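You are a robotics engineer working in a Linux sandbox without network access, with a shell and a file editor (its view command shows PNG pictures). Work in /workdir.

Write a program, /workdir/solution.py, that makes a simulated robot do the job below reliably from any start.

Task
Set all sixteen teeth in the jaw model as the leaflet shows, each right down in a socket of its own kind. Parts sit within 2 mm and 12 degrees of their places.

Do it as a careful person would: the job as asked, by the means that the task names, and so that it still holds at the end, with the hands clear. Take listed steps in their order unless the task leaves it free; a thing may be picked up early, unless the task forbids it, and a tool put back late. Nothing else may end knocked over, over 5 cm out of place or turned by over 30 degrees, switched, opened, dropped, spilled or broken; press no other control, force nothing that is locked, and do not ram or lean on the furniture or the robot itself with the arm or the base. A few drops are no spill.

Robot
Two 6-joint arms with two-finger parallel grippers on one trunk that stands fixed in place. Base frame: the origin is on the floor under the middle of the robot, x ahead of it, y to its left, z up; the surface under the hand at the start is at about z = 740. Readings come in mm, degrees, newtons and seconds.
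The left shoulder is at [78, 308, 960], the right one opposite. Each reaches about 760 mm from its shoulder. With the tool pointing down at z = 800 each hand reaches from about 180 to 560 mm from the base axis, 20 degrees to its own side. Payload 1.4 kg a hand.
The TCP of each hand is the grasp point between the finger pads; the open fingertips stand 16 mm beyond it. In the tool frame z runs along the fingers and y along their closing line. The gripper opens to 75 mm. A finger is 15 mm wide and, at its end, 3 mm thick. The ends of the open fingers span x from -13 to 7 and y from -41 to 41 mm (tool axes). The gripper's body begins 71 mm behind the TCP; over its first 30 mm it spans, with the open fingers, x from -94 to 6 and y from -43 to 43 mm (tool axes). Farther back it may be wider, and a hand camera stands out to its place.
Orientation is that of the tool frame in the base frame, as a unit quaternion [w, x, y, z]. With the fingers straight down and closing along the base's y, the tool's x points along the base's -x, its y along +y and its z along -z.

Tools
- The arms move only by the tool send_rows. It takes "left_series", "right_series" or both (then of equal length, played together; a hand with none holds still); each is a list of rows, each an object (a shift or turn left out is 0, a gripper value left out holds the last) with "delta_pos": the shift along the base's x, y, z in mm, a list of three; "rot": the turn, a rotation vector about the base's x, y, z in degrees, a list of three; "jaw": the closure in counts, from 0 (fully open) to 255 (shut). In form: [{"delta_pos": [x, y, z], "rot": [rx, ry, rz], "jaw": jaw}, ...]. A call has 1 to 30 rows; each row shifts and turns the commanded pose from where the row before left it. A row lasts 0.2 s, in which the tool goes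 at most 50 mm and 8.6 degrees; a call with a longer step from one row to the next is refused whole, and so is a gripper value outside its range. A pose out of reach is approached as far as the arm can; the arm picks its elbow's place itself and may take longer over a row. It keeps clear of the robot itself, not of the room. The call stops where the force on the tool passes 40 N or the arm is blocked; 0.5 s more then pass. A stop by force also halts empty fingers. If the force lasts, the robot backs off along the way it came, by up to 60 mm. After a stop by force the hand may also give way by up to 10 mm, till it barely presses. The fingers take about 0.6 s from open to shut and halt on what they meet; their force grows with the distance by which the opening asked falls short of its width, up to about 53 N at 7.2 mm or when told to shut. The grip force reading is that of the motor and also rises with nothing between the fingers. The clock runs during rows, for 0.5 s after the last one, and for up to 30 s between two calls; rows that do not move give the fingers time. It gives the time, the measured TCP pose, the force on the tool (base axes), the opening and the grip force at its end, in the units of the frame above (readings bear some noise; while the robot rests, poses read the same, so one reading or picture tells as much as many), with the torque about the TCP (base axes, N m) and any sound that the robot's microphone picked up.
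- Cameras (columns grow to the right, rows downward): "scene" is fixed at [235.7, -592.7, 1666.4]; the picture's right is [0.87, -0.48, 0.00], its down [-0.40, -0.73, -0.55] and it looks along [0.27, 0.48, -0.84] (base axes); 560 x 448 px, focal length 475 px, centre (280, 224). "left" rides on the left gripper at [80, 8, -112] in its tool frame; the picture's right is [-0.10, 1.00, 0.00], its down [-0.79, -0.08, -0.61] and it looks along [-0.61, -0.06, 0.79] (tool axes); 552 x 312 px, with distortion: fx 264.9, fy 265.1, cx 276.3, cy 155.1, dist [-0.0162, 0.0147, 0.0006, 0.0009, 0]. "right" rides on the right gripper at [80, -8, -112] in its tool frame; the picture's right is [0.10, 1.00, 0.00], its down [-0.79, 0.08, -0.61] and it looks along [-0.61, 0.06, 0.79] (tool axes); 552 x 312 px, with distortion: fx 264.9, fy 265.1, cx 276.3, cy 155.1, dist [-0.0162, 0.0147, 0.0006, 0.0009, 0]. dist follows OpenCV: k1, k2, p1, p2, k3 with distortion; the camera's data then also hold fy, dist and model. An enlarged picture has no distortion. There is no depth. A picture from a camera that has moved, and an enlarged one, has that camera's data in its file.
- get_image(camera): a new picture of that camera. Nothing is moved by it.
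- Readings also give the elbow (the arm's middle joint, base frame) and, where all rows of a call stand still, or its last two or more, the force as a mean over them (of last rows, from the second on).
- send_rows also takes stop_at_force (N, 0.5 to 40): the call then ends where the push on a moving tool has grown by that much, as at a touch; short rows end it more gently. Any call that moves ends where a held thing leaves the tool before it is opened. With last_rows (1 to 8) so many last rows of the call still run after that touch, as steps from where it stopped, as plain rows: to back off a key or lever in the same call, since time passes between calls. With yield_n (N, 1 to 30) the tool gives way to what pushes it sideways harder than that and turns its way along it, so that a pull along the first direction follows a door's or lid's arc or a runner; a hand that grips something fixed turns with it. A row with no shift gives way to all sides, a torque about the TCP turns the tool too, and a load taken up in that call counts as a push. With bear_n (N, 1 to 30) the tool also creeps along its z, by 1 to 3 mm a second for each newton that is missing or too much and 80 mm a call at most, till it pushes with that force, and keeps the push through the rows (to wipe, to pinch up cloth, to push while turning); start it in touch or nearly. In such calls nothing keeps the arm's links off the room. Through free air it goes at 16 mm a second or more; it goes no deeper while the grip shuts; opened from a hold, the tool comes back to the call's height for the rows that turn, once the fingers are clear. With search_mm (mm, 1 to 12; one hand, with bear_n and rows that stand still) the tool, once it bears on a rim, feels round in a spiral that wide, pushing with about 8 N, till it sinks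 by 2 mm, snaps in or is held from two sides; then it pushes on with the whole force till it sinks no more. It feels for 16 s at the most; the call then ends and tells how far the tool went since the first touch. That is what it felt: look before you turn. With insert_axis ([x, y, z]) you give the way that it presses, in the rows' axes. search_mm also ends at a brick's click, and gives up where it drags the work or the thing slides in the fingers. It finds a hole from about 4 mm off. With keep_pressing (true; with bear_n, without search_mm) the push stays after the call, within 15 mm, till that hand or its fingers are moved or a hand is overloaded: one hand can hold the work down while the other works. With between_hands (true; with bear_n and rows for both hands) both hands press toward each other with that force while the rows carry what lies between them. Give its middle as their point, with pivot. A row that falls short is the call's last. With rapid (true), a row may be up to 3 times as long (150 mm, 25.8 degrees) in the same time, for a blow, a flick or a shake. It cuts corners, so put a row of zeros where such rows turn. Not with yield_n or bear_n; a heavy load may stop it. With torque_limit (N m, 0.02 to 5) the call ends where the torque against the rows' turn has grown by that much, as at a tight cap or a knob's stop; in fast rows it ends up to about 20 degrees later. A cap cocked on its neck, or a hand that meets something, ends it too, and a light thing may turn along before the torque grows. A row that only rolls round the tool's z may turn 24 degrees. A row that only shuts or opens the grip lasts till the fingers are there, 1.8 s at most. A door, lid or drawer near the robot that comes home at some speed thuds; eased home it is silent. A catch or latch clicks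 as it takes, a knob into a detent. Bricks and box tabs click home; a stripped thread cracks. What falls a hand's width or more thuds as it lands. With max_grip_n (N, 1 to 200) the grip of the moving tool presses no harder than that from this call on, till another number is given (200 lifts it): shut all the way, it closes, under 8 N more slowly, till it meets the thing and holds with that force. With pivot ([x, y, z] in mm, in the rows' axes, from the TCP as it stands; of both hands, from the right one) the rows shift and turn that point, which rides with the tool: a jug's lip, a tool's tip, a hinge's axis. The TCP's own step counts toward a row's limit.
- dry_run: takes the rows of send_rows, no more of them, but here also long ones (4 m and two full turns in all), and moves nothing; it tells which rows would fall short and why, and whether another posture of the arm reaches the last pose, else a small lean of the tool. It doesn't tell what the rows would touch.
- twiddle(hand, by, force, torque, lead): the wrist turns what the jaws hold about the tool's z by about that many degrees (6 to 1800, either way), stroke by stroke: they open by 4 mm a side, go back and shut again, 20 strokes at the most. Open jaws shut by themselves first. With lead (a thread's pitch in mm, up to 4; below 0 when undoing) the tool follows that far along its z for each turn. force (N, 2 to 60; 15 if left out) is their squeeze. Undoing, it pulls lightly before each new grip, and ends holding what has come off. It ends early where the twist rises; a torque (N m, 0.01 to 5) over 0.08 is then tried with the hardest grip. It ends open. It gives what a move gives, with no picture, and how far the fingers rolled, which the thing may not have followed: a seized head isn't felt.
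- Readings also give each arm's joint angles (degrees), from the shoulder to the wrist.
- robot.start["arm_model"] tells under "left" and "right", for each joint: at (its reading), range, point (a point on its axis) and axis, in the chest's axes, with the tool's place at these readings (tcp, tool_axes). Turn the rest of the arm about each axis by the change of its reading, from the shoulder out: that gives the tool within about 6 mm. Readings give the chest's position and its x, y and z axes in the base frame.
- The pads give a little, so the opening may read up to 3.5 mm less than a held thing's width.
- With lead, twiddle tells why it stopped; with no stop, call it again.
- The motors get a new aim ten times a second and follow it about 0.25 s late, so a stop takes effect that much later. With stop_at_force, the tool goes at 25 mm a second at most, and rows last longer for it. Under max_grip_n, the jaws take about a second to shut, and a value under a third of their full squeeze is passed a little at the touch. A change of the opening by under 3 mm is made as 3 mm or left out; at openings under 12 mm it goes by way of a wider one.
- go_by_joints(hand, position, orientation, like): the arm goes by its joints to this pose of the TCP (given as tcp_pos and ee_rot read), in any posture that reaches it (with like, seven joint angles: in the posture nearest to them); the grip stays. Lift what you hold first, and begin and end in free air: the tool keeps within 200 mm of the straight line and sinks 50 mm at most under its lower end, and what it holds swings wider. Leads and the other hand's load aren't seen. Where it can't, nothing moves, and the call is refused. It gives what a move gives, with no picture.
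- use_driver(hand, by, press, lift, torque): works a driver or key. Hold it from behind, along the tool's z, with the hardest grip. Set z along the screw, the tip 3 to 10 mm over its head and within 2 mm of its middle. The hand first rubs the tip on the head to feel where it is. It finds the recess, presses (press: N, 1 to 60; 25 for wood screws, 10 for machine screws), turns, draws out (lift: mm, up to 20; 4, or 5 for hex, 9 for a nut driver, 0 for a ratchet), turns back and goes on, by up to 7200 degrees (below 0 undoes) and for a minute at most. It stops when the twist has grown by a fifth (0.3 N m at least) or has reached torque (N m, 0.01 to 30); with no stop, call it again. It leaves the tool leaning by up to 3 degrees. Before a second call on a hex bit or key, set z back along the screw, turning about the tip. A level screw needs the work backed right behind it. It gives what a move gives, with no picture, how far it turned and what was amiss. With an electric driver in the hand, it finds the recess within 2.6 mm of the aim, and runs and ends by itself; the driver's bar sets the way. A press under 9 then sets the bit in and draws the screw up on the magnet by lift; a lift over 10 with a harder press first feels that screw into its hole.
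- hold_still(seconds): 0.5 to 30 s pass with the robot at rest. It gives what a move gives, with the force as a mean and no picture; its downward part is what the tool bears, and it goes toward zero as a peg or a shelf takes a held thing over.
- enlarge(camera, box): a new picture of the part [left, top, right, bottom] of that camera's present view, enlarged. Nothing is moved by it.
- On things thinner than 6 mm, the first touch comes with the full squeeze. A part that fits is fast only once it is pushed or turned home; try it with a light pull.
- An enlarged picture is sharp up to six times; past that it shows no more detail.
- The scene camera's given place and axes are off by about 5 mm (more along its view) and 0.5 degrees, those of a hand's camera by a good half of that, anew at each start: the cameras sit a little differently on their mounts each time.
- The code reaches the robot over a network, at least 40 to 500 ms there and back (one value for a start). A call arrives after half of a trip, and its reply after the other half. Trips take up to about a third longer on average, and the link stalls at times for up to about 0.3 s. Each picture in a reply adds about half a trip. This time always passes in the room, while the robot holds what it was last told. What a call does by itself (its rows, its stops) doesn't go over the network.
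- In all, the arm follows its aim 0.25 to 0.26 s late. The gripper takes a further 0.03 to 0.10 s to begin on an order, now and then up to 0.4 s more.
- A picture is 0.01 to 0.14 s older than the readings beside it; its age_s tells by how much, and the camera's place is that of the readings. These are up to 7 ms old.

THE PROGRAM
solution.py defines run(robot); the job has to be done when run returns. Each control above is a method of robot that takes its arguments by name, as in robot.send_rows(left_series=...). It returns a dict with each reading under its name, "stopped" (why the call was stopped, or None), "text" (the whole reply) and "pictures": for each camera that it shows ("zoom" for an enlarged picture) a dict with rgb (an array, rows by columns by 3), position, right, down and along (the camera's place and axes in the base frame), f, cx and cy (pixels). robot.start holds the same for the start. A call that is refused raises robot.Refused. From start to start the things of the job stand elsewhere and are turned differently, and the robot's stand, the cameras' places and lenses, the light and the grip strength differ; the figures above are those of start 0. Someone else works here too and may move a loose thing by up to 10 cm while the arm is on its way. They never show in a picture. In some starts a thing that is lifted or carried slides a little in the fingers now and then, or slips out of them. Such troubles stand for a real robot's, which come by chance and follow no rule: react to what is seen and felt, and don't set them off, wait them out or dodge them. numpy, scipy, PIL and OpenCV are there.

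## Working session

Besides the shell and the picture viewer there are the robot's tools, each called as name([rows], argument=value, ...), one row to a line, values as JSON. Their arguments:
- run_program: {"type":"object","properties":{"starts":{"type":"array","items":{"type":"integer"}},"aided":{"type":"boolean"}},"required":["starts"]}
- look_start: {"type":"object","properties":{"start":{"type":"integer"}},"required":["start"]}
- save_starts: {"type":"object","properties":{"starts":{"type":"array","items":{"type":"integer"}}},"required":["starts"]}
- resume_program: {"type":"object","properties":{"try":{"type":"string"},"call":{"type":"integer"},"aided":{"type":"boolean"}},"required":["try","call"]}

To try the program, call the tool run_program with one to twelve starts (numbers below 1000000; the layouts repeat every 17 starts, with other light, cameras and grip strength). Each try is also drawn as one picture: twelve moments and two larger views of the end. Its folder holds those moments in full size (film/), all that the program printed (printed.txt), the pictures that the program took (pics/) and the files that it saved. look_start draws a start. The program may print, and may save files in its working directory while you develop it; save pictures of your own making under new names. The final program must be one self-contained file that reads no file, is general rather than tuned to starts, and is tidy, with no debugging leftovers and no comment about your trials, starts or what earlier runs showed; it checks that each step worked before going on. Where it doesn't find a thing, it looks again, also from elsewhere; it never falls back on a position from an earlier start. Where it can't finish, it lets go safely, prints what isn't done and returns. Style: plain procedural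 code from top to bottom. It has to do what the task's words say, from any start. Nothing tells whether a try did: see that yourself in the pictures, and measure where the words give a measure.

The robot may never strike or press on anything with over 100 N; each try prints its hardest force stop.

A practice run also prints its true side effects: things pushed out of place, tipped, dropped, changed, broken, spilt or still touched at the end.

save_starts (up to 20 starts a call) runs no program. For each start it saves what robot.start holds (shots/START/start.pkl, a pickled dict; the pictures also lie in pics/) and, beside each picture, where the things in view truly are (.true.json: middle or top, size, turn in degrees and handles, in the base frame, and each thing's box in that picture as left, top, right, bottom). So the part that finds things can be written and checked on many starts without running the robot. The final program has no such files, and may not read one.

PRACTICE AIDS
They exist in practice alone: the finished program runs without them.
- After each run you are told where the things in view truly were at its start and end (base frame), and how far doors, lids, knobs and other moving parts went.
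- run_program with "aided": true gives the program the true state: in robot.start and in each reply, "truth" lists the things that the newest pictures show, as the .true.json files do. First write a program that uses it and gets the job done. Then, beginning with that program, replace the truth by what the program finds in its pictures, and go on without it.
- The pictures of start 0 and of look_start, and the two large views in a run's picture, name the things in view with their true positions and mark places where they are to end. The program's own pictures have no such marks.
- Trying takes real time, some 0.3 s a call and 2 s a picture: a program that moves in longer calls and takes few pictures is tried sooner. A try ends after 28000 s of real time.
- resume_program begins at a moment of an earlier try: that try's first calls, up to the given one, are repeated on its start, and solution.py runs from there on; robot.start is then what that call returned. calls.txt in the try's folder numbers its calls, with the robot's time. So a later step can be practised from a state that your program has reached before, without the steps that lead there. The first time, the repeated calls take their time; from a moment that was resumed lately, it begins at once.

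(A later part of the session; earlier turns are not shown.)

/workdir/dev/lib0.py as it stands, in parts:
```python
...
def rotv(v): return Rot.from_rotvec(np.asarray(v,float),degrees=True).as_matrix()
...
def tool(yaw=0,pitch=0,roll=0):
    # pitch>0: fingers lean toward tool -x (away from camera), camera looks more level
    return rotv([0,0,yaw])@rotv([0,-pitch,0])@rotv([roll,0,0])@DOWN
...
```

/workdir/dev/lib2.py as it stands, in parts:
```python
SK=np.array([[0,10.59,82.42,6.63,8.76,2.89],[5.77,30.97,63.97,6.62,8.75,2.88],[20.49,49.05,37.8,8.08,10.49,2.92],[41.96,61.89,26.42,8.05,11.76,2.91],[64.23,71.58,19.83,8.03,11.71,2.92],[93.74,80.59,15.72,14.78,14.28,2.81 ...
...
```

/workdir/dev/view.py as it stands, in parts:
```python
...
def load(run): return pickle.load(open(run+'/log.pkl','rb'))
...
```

View /workdir/pics/m.png

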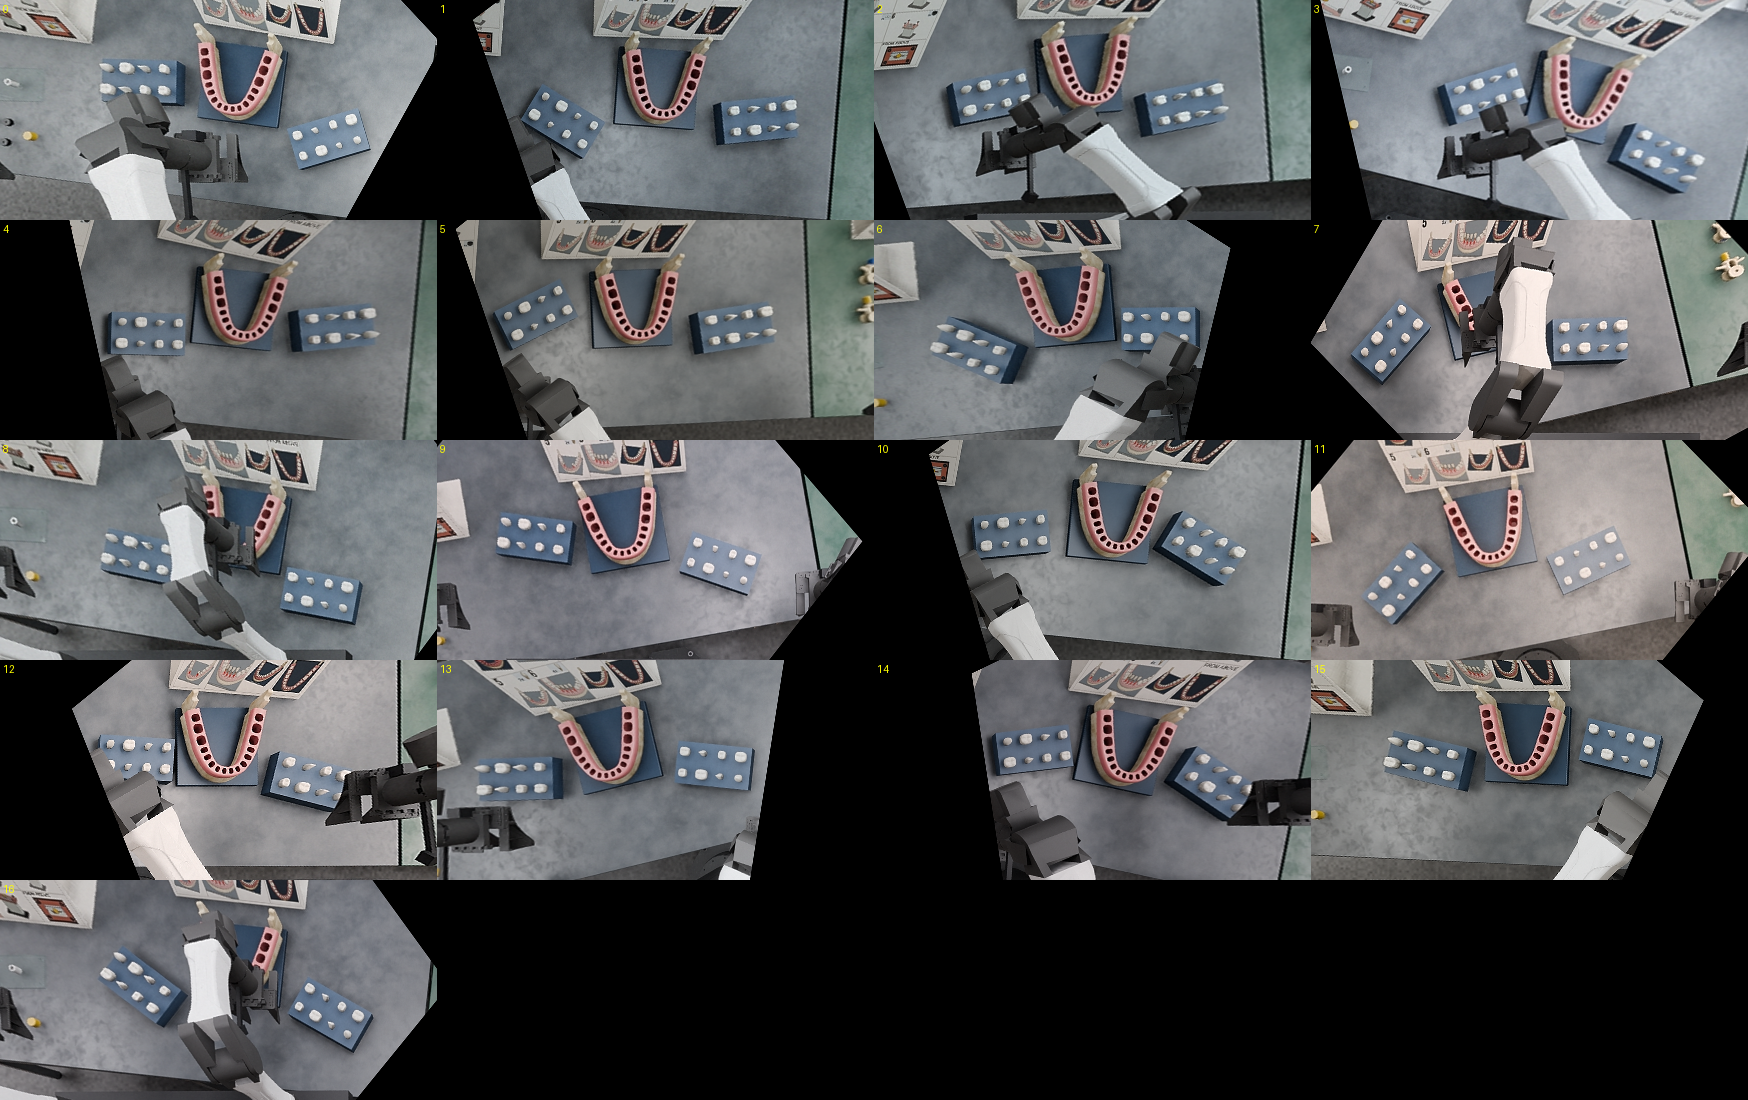

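```bash
cd /workdir; cat > dev/plan0.py <<'E'
import sys; sys.path.insert(0,'/workdir/dev')
from lib0 import *
import itertools
from scipy.optimize import linear_sum_assignment as lsa
exec(open('dev/lib2.py').read())
LAYS=pickle.load(open('dev/layouts.pkl','rb'))
LAY={'left':['mol','inc','pre','wis','can','mol','inc','pre'],'right':['pre','mol','inc','can','wis','inc','pre','mol']}
HP=np.array([[x,y] for y in (-33,33) for x in (-87,-29,29,87)])
JK=['inc','inc','can','pre','pre','mol','mol','wis']
# z,a,b
CR={'inc':[(0,5,7.2),(8,6.3,8.8),(18,7.5,6),(25,8,3),(29,7.5,1.3)],'can':[(0,6.3,8.8),(11,9.5,10.9),(17,10.5,10),(24,8,7),(33.5,1.5,1.2)],
 'pre':[(0,6.3,9.9),(10,10.5,12.3),(18,10,12),(26,5,7)],'mol':[(0,13,12.6),(10,17,15.5),(17,16,14.5),(23,11,9)],'wis':[(0,10,10.9),(9,13.5,13.5),(16,12.5,12.5),(21,8,8)]}
GZ={'inc':(9,23),'can':(11,17),'pre':(11,11),'mol':(10,10),'wis':(9,9)}
def ikv(h,p,R):
    s=1 if h=='left' else -1
    W=p+R@[-44,0,-166.3]; dx,dy=W[...,0]-60,W[...,1]-s*300
    a=np.arctan2(dy,dx); z0=0*a; e=np.stack([np.cos(a),np.sin(a),z0],-1); n=np.stack([-np.sin(a),np.cos(a),z0],-1)
    t=R[...,2]; tr,tz=(t*e).sum(-1),t[...,2]; hh=np.hypot(tr,tz); d0,d1=tr/hh,tz/hh
    r=np.hypot(dx,dy)-20-74*d0; z=W[...,2]-960-74*d1; D=np.hypot(r,z); L1,L2=264,252.2
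    b=np.arccos(np.clip((D*D-L1*L1-L2*L2)/(2*L1*L2),-1,1))
    j2=np.degrees(np.arctan2(r,z)-np.arctan2(L2*np.sin(b),L1+L2*np.cos(b))); j3=np.degrees(b)+13.77
    j4=np.degrees(np.arctan2(d0,d1))%360-j2-j3; j5=90+s*np.degrees(np.arcsin((t*n).sum(-1)))
    ax=-d1[...,None]*e+d0[...,None]*[0,0,1]
    j6=np.degrees(np.arctan2((ax*R[...,1]).sum(-1),-(ax*R[...,0]).sum(-1)))
    return np.stack([-s*np.degrees(a),j2,j3,j4,j5,-s*j6],-1),L1+L2-D
def reach(h,p,R):
    q,m=ikv(h,p,R); return (m>MARG)&(np.abs(q[...,3])<83)&(np.abs(q[...,5])<112)&(np.abs(q[...,4]-90)<75)
def hull(h,gap):
    P=[]
    zs=[16,6,0,-15,-33,-44,-52]; xb=[-6,-13,-19,-33,-52,-72,-90]; th=[3,4,5,10,19,27,33]
    for z in np.arange(16,-53,-3.4):
        x=np.interp(-z,-np.array(zs),xb); t=np.interp(-z,-np.array(zs),th)
        for xx in (np.linspace(x,7,4)):
            for y in (gap/2,gap/2+t/2,gap/2+t): P+=[(xx,y,z,1.5),(xx,-y,z,1.5)]
    w=gap/2+33
    for x in np.linspace(-94,8,8):
        for y in np.linspace(-w,w,9): P+=[(x,y,-55,4)]
    for x in (-94,8):
        for y in np.linspace(-w,w,9): P+=[(x,y,-70,4),(x,y*43/w,-90,4)]
    s=8 if h=='left' else -8
    for v in np.concatenate([np.eye(3),-np.eye(3),np.array(list(itertools.product((1,-1),repeat=3)))/3**.5]): P.append((*(np.array([83,s,-112])+16*v),5))
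    for x in (10,30,50): P.append((x,s*x/80,-110,4))
    return np.array(P)
def holes(lay,bias):
    Hs=[]
    for h in ('left','right'):
        x,y,a=lay[h]
        for i in range(8): Hs.append(dict(on=h,kind=LAY[h][i],p=np.r_[[x+bias,y]+rotv([0,0,a])[:2,:2]@HP[i],775.5],yaw=a,full=True,i=i))
    x,y,a=lay['jaw']
    for s in (1,-1):
        for i in range(8): Hs.append(dict(on='jaw',kind=JK[i],p=np.r_[[x+bias,y]+rotv([0,0,a])[:2,:2]@(SK[i,:2]*[1,s]),795],yaw=a+s*SK[i,2],full=False,i=(i+1)*s))
    return Hs
def field(lay,Hs,skip,bias):
    F=np.full((900,1500),740,np.float32); items=[]
    def add(c,a,pts,z): items.append((z,(np.asarray(pts,float)@rotv([0,0,a])[:2,:2].T+c[:2]+[-100,750])[:,::-1]))
    box=lambda a,b:[(-a,-b),(a,-b),(a,b),(-a,b)]
    for h in ('left','right'): add(lay[h][:2]+[bias,0],lay[h][2],box(118,68),775.5)
    c=lay['jaw'][:2]+[bias,0]; a=lay['jaw'][2]
    add(c,a,[(-35,-132),(215,-132),(215,132),(-35,132)],753)
    add(c,a,[(255,-230),(420,-230),(420,230),(255,230)],800); add(c,a,[(275,-230),(420,-230),(420,230),(275,230)],900); add(c,a,[(310,-230),(420,-230),(420,230),(310,230)],1010)
    for s in (1,-1): add(c,a,[(186,s*88),(236,s*98),(236,s*128),(186,s*118)],831)
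    for H in Hs:
        if H['on']=='jaw': add(H['p'],H['yaw'],box(24,23),795)
        if H['full'] and H is not skip:
            r=CR[H['kind']]
            for (z0,a0,b0),(z1,a1,b1) in zip(r,r[1:]):
                A,B=max(a0,a1)+1,max(b0,b1)+1
                add(H['p'],H['yaw'],[(A,B*.6),(A*.6,B),(-A*.6,B),(-A,B*.6),(-A,-B*.6),(-A*.6,-B),(A*.6,-B),(A,-B*.6)],H['p'][2]+z1)
    for z,P in sorted(items,key=lambda t:t[0]): cv2.fillPoly(F,[np.round(P).astype(np.int32)],float(z))
    return F
PITCH=np.arange(-20,62,4); ROLL=np.array([0,-5,5,-10,10,-15,15])
GR=np.array([(ax,p,r) for ax in (0,1) for p in PITCH for r in ROLL])
RG=np.array([[tool(90*ax+fl,p,r) for ax,p,r in GR] for fl in (0,180)])
LIFTS=(0,6,12,16)
def options(h,H,F,kind,lifts,twist=0,tilts=((0,0),)):
    # cost over grasps
    best=np.full(len(GR),np.inf); ax=GR[:,0]
    w=[2*max(r[2] for r in CR[kind]),2*max(r[1] for r in CR[kind])]
    for tl,yw in tilts:
      R=rotv([0,0,H['yaw']+twist+yw])@(RG if tl==0 else np.array([[tool(90*a+fl,p+tl,r) for a,p,r in GR] for fl in (0,180)]))
      for lift in lifts:
        p=H['p']+np.array(GZ[kind])[ax][:,None]*[0,0,1]+[0,0,lift]-R@[0,0,9]
        ok=reach(h,p,R)&reach(h,p+[0,0,42-lift],R)
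        for a in (0,1):
            f,i=np.nonzero(ok&(ax==a))
            if not len(i): continue
            P=hull(h,w[a]+(10 if lifts==(0,) else 5)); X=P[:,:3]@R[f,i].transpose(0,2,1)+p[f,i][:,None]
            cl=(X[...,2]-P[:,3]-F[np.clip((X[...,0]-100).round().astype(int),0,899),np.clip((X[...,1]+750).round().astype(int),0,1499)]).min(1)
            g=i[cl>0]; best[g]=np.minimum(best[g],lift*.1+abs(tl)*.6+abs(yw)*.2)
    return best
if __name__=='__main__':
  MARG=8; bias=float(sys.argv[1]); RC=float(sys.argv[2])
  GC=np.abs(GR[:,1]-8)*.02+np.abs(GR[:,2])*RC+GR[:,0]*1.5
  for s in range(17):
    lay=LAYS[s]; Hs=holes(lay,bias); txt=[]
    for kind in ('wis','mol','pre','can','inc'):
        while True:
            src=[H for H in Hs if H['kind']==kind and H['on']!='jaw' and H['full']]; dst=[H for H in Hs if H['kind']==kind and H['on']=='jaw' and not H['full']]
            if not src: break
            F=field(lay,Hs,None,bias); hs=('left','right')
            O={(id(H),h):options(h,H,F,kind,LIFTS,tilts=((0,0),(0,8),(0,-8),(8,0))) for H in dst for h in hs}
            for H in src:
                F=field(lay,Hs,H,bias)
                for h in hs: O[id(H),h]=options(h,H,F,kind,(0,))
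            C=np.zeros((len(src),len(dst))); W={}
            for i,A in enumerate(src):
                for j,B in enumerate(dst):
                    c=np.array([O[id(A),h]+O[id(B),h]+GC for h in hs]); k=np.unravel_index(c.argmin(),c.shape); C[i,j]=min(c.min(),99); W[i,j]=(hs[k[0]][0],GR[k[1]],O[id(B),hs[k[0]]][k[1]])
            ii,jj=lsa(C); k=np.argmin(C[ii,jj]); i,j=ii[k],jj[k]; src[i]['full']=False; dst[j]['full']=True
            h,g,c=W[i,j]
            if C[i,j]==99: txt.append(f"{kind}:XX({src[i]['on'][0]}{src[i]['i']}{'' if min(O[id(src[i]),h].min() for h in hs)<99 else '!'}>{dst[j]['i']}{'' if min(O[id(dst[j]),h].min() for h in hs)<99 else '!'})")
            elif g[0] or g[2] or c>0 or g[1]>36: txt.append(f"{kind}:{h}{'M' if g[0] else ''}p{g[1]}"+(f"r{g[2]}" if g[2] else '')+(f"c{c:.1f}" if c else ''))
    print(s,' '.join(txt),flush=True)
E
time python3 dev/plan0.py 0 0.3
```

```text
0 wis:XX(l3>8) wis:XX(r4>-8) mol:XX(l0>6) mol:XX(l5!>7) mol:XX(r1>-6) mol:XX(r7>-7) pre:lMp24c5.4 pre:XX(l7>5) can:XX(l4>3) inc:rp4c1.6 inc:lMp24r-5c1.6 inc:lMp32r-10c1.6
1 wis:XX(l3>8) wis:XX(r4>-8) mol:XX(l0>6) mol:XX(l5>7) mol:XX(r1>-6) mol:XX(r7>-7) inc:lp0c0.6 inc:rp0c2.2 inc:lMp16r10c1.6 inc:rMp16r-10c1.6
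2 wis:XX(l3>8) wis:XX(r4>-8) mol:XX(l0>6) mol:XX(l5>7) mol:XX(r1>-6) mol:XX(r7>-7) pre:lMp24 pre:lp28c2.2 pre:rMp28c5.4 pre:XX(r6>-5) can:rMp20r-15c1.6 inc:lMp24 inc:rMp28c1.6 inc:lMp20r10c1.6 inc:rMp32r10c1.6
3 wis:XX(l3!>8) wis:XX(r4>-8) mol:rp8c5.4 mol:XX(l0>6) mol:XX(l5>7) pre:lMp28c5.4 pre:XX(l7!>5) can:XX(l4>3) inc:lMp44c1.6 inc:lMp28r-5c1.6
4 wis:XX(l3>8) wis:XX(r4>-8) mol:XX(l0>6) mol:XX(l5>7) mol:XX(r1>-6) mol:XX(r7>-7) pre:lMp28 pre:lp28c5.4 inc:lMp24c1.6 inc:lMp24r-5c3.2
5 wis:XX(l3!>8) wis:XX(r4>-8) mol:lp12c5.4 mol:XX(l5>7) mol:XX(r1>-6) mol:XX(r7>-7) pre:rMp28 pre:rp28c5.4 pre:XX(l7>4) can:rp-16c1.6 inc:rMp24 inc:lMp20c1.6 inc:rMp24r-10c1.6
6 wis:XX(l3>8) wis:XX(r4>-8) mol:lMp-12c1.6 mol:XX(l5>7) mol:XX(r1>-6) mol:XX(r7>-7) pre:rMp24c5.4 pre:XX(r6>-5) can:rp28c5.4 inc:lp4c1.2 inc:rMp28c1.6 inc:rMp24r5c3.2
7 wis:XX(l3>8) wis:XX(r4>-8) mol:lp12c5.4 mol:XX(r1>-6) mol:XX(r7>-7) pre:XX(r6>-5) can:XX(r3>-3) inc:lp4c1.2 inc:rMp44c1.6 inc:rMp28r5c1.6
8 wis:XX(l3>8) wis:XX(r4>-8) mol:rp12c5.4 mol:XX(l0>6) mol:XX(l5>7) mol:XX(r7>-7) pre:lMp28c1.6 pre:lp28c5.4 can:lp-8r5 inc:lMp24c1.6 inc:lMp24r10c1.6
9 wis:XX(l3>8) wis:XX(r4!>-8) mol:lp8c5.4 mol:XX(l5>7) mol:XX(r1>-6) mol:XX(r7>-7) pre:rMp28c5.4 pre:XX(r6>-5) can:lp-8r5 can:rMp24r-15c3.2 inc:lp-4c1.2 inc:rMp28c1.6 inc:rMp32r10c1.6
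10 wis:XX(l3>8) wis:XX(r4!>-8) mol:XX(l0>6) mol:XX(l5!>7) mol:XX(r1>-6) mol:XX(r7>-7) pre:lMp28c5.4 pre:XX(l7>5) can:XX(l4>3) inc:rp4c1.2 inc:lMp28c1.6 inc:lMp32r-10c1.6
11 wis:XX(l3>8) wis:XX(r4>-8) mol:lp12c5.4 mol:XX(r1>-6) mol:XX(r7>-7) pre:XX(r6>-5) can:XX(r3>-3) inc:lp4c1.2 inc:rMp32c1.6 inc:rMp40c3.2
12 wis:XX(l3>8) wis:XX(r4>-8) mol:XX(l0>6) mol:XX(l5>7) mol:XX(r1>-6) mol:XX(r7>-7) pre:XX(l7>4) can:lp4r5 inc:rp0c0.6 inc:lp-4c1.2 inc:lMp28r-5c1.6 inc:rMp20r5c3.2
13 wis:XX(l3>8) wis:XX(r4!>-8) mol:lp8c5.4 mol:XX(l5>7) mol:XX(r1>-6) mol:XX(r7>-7) pre:XX(r0>-4) pre:XX(r6>-5) can:XX(r3>-3) inc:lp4c1.2 inc:rMp44c1.6 inc:rMp36r15c1.6
14 wis:XX(l3!>8) wis:XX(r4>-8) mol:rp8c5.4 mol:XX(l0>6) mol:XX(l5!>7) mol:XX(r7>-7) pre:lMp28c5.4 pre:XX(l7!>5) can:lMp24r15c3.2 inc:lMp28c1.6 inc:lMp40c3.2
15 wis:XX(l3>8) wis:XX(r4!>-8) mol:XX(l0>6) mol:XX(l5>7) mol:XX(r1>-6) mol:XX(r7!>-7) pre:rMp24 pre:rp28c2.2 inc:lp-4c1.2 inc:rMp24c1.6 inc:lMp24r10c1.6 inc:rMp24r-15c1.6
16 wis:XX(l3>8) wis:XX(r4>-8) mol:rMp-16c1.6 mol:XX(l0>6) mol:XX(l5>7) mol:XX(r7>-7) pre:lMp24c5.4 pre:XX(l7>5) can:lp28c5.4 inc:rp0c0.6 inc:lMp28c1.6 inc:lMp28r-10c1.6
real	1m3.362s
user	1m3.353s
sys	0m0.089s
```

```bash
cd /workdir; cat > dev/plan1.py <<'E'
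import sys; sys.path.insert(0,'/workdir/dev')
import plan0
from plan0 import *
plan0.MARG=8
def rng(c,ax):
    m=np.isfinite(c)&(GR[:,0]==ax)&(GR[:,2]==0)
    return f"{GR[m,1].min()}..{GR[m,1].max()}" if m.any() else '-'
for s in eval(sys.argv[1]):
    lay=LAYS[s]; Hs=holes(lay,0); print(s,{k:v.round() for k,v in lay.items()})
    for H in Hs:
        if H['kind'] not in sys.argv[2]: continue
        F=field(lay,Hs,H,0); t=''
        for h in ('left','right'):
            c=options(h,H,F,H['kind'],(0,) if H['full'] else LIFTS); c2=options(h,H,F*0,H['kind'],(0,) if H['full'] else LIFTS)
            t+=f" | {h[0]} BL {rng(c,0)} ({rng(c2,0)}) MD {rng(c,1)} ({rng(c2,1)})"
        print('  ',H['on'],H['i'],H['kind'],H['p'][:2].round(),t)
E
python3 dev/plan1.py "[1,12,0]" wis,mol,pre
```

```text
1 {'jaw': array([494.,  -4.,  -4.]), 'left': array([ 472.,  292., -121.]), 'right': array([ 477., -328.,  -84.])}
   left 0 mol [488. 383.]  | l BL -12..12 (-12..60) MD -8..12 (-8..60) | r BL - (-) MD - (-)
   left 2 pre [428. 284.]  | l BL -20..28 (-20..60) MD -20..28 (-20..60) | r BL - (52..60) MD - (-)
   left 3 wis [399. 234.]  | l BL -4..4 (-20..60) MD -4..4 (-20..60) | r BL - (40..60) MD - (-)
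   left 5 mol [515. 300.]  | l BL -16..12 (-20..60) MD -4..12 (-4..60) | r BL - (-) MD - (-)
   left 7 pre [455. 200.]  | l BL -20..28 (-20..60) MD -12..28 (-12..60) | r BL - (40..60) MD - (-)
   right 0 pre [ 435. -245.]  | l BL - (52..60) MD - (-) | r BL -20..28 (-20..48) MD -16..28 (-16..60)
   right 1 mol [ 441. -303.]  | l BL - (-) MD - (-) | r BL -16..12 (-20..56) MD -16..12 (-16..60)
   right 4 wis [ 501. -238.]  | l BL - (-) MD - (-) | r BL -4..4 (-20..52) MD -4..4 (-4..60)
   right 6 pre [ 513. -353.]  | l BL - (-) MD - (-) | r BL -20..28 (-20..60) MD 0..28 (0..60)
   right 7 mol [ 519. -411.]  | l BL - (-) MD - (-) | r BL -16..12 (-20..60) MD 0..12 (0..60)
   jaw 4 pre [540.  54.]  | l BL 24..60 (24..60) MD 20..60 (20..60) | r BL 32..60 (32..60) MD - (-)
   jaw 5 pre [563.  63.]  | l BL 28..60 (28..60) MD 28..60 (28..60) | r BL 40..60 (40..60) MD - (-)
   jaw 6 mol [593.  69.]  | l BL 32..60 (32..60) MD 40..60 (40..60) | r BL 48..60 (48..60) MD - (-)
   jaw 7 mol [630.  76.]  | l BL 40..56 (40..60) MD 60..60 (60..60) | r BL 56..56 (56..60) MD - (-)
   jaw 8 wis [663.  81.]  | l BL 44..56 (44..60) MD - (-) | r BL - (-) MD - (-)
   jaw -4 pre [532. -69.]  | l BL 32..60 (32..60) MD - (-) | r BL 20..60 (20..60) MD 16..60 (16..60)
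   jaw -5 pre [553. -80.]  | l BL 40..60 (40..60) MD - (-) | r BL 24..60 (24..60) MD 20..56 (20..60)
   jaw -6 mol [582. -91.]  | l BL 44..60 (44..60) MD - (-) | r BL 28..60 (28..60) MD 32..60 (32..60)
   jaw -7 mol [ 618. -103.]  | l BL 56..56 (56..60) MD - (-) | r BL 36..60 (36..60) MD 44..60 (44..60)
   jaw -8 wis [ 650. -113.]  | l BL - (-) MD - (-) | r BL 40..56 (40..60) MD 60..60 (60..60)
12 {'jaw': array([500.,  -5.,   1.]), 'left': array([545., 259., -94.]), 'right': array([ 469., -284., -105.])}
   left 0 mol [518. 348.]  | l BL -16..12 (-20..60) MD 0..12 (0..60) | r BL - (-) MD - (-)
   left 2 pre [510. 233.]  | l BL -20..28 (-20..56) MD 0..28 (0..60) | r BL - (-) MD - (-)
   left 3 wis [506. 175.]  | l BL -4..4 (-20..60) MD 0..4 (0..60) | r BL - (52..60) MD - (-)
   left 5 mol [580. 286.]  | l BL - (-) MD 12..12 (12..60) | r BL - (-) MD - (-)
   left 7 pre [572. 170.]  | l BL - (-) MD 16..28 (16..60) | r BL - (-) MD - (-)
   right 0 pre [ 459. -192.]  | l BL - (60..60) MD - (44..60) | r BL -20..28 (-20..60) MD -12..28 (-12..60)
   right 1 mol [ 444. -248.]  | l BL - (-) MD - (60..60) | r BL -16..12 (-20..60) MD -16..12 (-16..60)
   right 4 wis [ 523. -209.]  | l BL - (-) MD - (60..60) | r BL -4..4 (-20..60) MD 0..4 (0..60)
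   right 6 pre [ 493. -321.]  | l BL - (-) MD - (-) | r BL -20..28 (-20..60) MD -4..28 (-4..60)
   right 7 mol [ 478. -377.]  | l BL - (-) MD - (-) | r BL -16..12 (-20..56) MD -8..12 (-8..60)
   jaw 4 pre [541.  57.]  | l BL 24..60 (24..60) MD 20..60 (20..60) | r BL 32..60 (32..60) MD - (-)
   jaw 5 pre [563.  67.]  | l BL 28..60 (28..60) MD 28..60 (28..60) | r BL 40..60 (40..60) MD - (-)
   jaw 6 mol [592.  77.]  | l BL 32..60 (32..60) MD 36..60 (36..60) | r BL 44..60 (44..60) MD - (-)
   jaw 7 mol [628.  87.]  | l BL 40..60 (40..60) MD 52..60 (52..60) | r BL 56..56 (56..60) MD - (-)
   jaw 8 wis [661.  95.]  | l BL 44..56 (44..60) MD - (-) | r BL - (-) MD - (-)
   jaw -4 pre [543. -67.]  | l BL 36..60 (36..60) MD - (-) | r BL 24..60 (24..60) MD 20..60 (20..60)
   jaw -5 pre [565. -76.]  | l BL 40..60 (40..60) MD - (-) | r BL 24..60 (24..60) MD 28..56 (28..60)
   jaw -6 mol [595. -84.]  | l BL 48..60 (48..60) MD - (-) | r BL 32..60 (32..60) MD 40..60 (40..60)
   jaw -7 mol [631. -93.]  | l BL - (60..60) MD - (-) | r BL 40..60 (40..60) MD 56..60 (56..60)
   jaw -8 wis [ 665. -100.]  | l BL - (-) MD - (-) | r BL 44..56 (44..60) MD - (-)
0 {'jaw': array([509., -57.,  -8.]), 'left': array([600., 234., -91.]), 'right': array([ 420., -358.,  -74.])}
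   left 0 mol [568. 322.]  | l BL -16..12 (-20..40) MD 12..12 (12..60) | r BL - (-) MD - (-)
   left 2 pre [566. 206.]  | l BL -20..28 (-20..60) MD 12..28 (12..60) | r BL - (-) MD - (-)
   left 3 wis [565. 148.]  | l BL -4..-4 (-20..60) MD - (16..60) | r BL - (-) MD - (-)
   left 5 mol [633. 263.]  | l BL - (-) MD - (24..60) | r BL - (-) MD - (-)
   left 7 pre [631. 147.]  | l BL - (-) MD 28..28 (28..60) | r BL - (-) MD - (-)
   right 0 pre [ 364. -283.]  | l BL - (44..60) MD - (-) | r BL -20..28 (-20..56) MD -20..28 (-20..60)
   right 1 mol [ 380. -339.]  | l BL - (60..60) MD - (-) | r BL -16..12 (-20..60) MD -16..12 (-20..60)
   right 4 wis [ 427. -265.]  | l BL - (52..60) MD - (-) | r BL -4..4 (-20..60) MD -4..4 (-16..60)
   right 6 pre [ 459. -377.]  | l BL - (-) MD - (-) | r BL -20..28 (-20..60) MD -12..28 (-12..60)
   right 7 mol [ 475. -432.]  | l BL - (-) MD - (-) | r BL -16..12 (-16..60) MD -8..12 (-8..60)
   jaw 4 pre [559.  -1.]  | l BL 40..60 (40..60) MD 32..60 (32..60) | r BL 28..60 (28..60) MD - (-)
   jaw 5 pre [582.   5.]  | l BL 40..60 (40..60) MD 44..56 (44..60) | r BL 36..60 (36..60) MD - (-)
   jaw 6 mol [613.  10.]  | l BL 44..60 (44..60) MD 60..60 (60..60) | r BL 40..60 (40..60) MD - (-)
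   jaw 7 mol [650.  14.]  | l BL 52..60 (52..60) MD - (-) | r BL 52..56 (52..60) MD - (-)
   jaw 8 wis [684.  17.]  | l BL - (60..60) MD - (-) | r BL - (60..60) MD - (-)
   jaw -4 pre [ 542. -124.]  | l BL 40..60 (40..60) MD - (-) | r BL 12..60 (12..60) MD 12..60 (12..60)
   jaw -5 pre [ 562. -137.]  | l BL 48..60 (48..60) MD - (-) | r BL 20..60 (20..60) MD 20..60 (20..60)
   jaw -6 mol [ 590. -150.]  | l BL 56..60 (56..60) MD - (-) | r BL 24..60 (24..60) MD 28..60 (28..60)
   jaw -7 mol [ 625. -164.]  | l BL - (-) MD - (-) | r BL 32..60 (32..60) MD 40..60 (40..60)
   jaw -8 wis [ 657. -176.]  | l BL - (-) MD - (-) | r BL 40..56 (40..60) MD 56..60 (56..60)
```

```bash
cd /workdir; python3 - <<'E'
s=open('dev/plan0.py').read()
s=s.replace("p=H['p']+np.array(GZ[kind])[ax][:,None]*[0,0,1]+[0,0,lift]-R@[0,0,9]",
"""low=5*np.cos(np.radians(GR[:,1]))+6.5*np.abs(np.sin(np.radians(GR[:,1])))+16*np.abs(np.sin(np.radians(GR[:,2])))+2.5
        p=H['p']+np.maximum(np.array(GZ[kind])[ax],low)[:,None]*[0,0,1]+[0,0,lift]-R@[0.5,0,11]""")
s=s.replace("PITCH=np.arange(-20,62,4)","PITCH=np.arange(-18,68,3)").replace("MARG=8;","MARG=5;")
s=s.replace("tilts=((0,0),(0,8),(0,-8),(8,0))","tilts=((0,0),(0,9),(0,-9),(8,0),(8,9),(8,-9))")
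s=s.replace("R=rotv([0,0,H['yaw']+twist+yw])@(RG if tl==0 else np.array([[tool(90*a+fl,p+tl,r) for a,p,r in GR] for fl in (0,180)]))","R=rotv([0,0,H['yaw']+twist+yw])@(RG if tl==0 else RG8)").replace("LIFTS=","RG8=np.array([[tool(90*a+fl,p+8,r) for a,p,r in GR] for fl in (0,180)])\nLIFTS=")
s=s.replace("    P=[]\n","    if (h,gap) in HC: return HC[h,gap]\n    P=[]\n").replace("    return np.array(P)","    HC[h,gap]=np.array(P); return HC[h,gap]").replace("def hull","HC={}\ndef hull")
s=s.replace("g[1]>36","g[1]>45")
open('dev/plan0.py','w').write(s)
E
time python3 dev/plan0.py 0 0.3
```

```text
0 wis:lp57c1.2 wis:rMp63 mol:lp45r-5 mol:lp33r-15 pre:lp45r10c1.8 can:lp12r-15 inc:lp33c0.6 inc:lMp27c1.6
1 
2 wis:lp45r-5 wis:rp54r10 mol:rp51 pre:rp39c0.6 inc:rp39c0.6
3 wis:rMp51 mol:lp48 mol:lp54 pre:lp51c0.6 inc:lp42c0.6
4 wis:lp48r-5
5 wis:lp54r5c0.6
6 wis:lp54c0.6 wis:lMp63 mol:rp48 pre:rp39c0.6 inc:rp36c0.6
7 mol:rp54 pre:rp45c0.6 inc:rp39c0.6 inc:lp42c0.6
8 wis:lp54c0.6 mol:lp48
9 wis:rp51r10 mol:rp51 pre:rp42c0.6 inc:rp39c0.6
10 wis:lp51r-10 mol:lp51 mol:lp48r5 pre:lp48c1.2 can:lp-15r5 inc:lp36r5c0.6
11 wis:lp48 mol:rp48 pre:rp42c0.6 inc:rp36c0.6 inc:lp36c0.6
12 wis:lp42r-5 mol:lp33r-5 inc:lp12r5
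13 wis:lp48 wis:lMp51 mol:rp51 mol:lp54 pre:rp48c0.6 inc:rp48c0.6
14 wis:lp51r-10 mol:lp51 mol:lp48r5 pre:lp45r5 can:lp36r5 inc:lp33c0.6 inc:lp39r5c0.6
15 wis:rMp54c2.4 mol:rp27r10 pre:rp39r-5 inc:rp27r-5
16 wis:lp57c1.2 mol:lp51 inc:rp51c1.2
real	1m6.461s
user	1m6.570s
sys	0m0.071s
```

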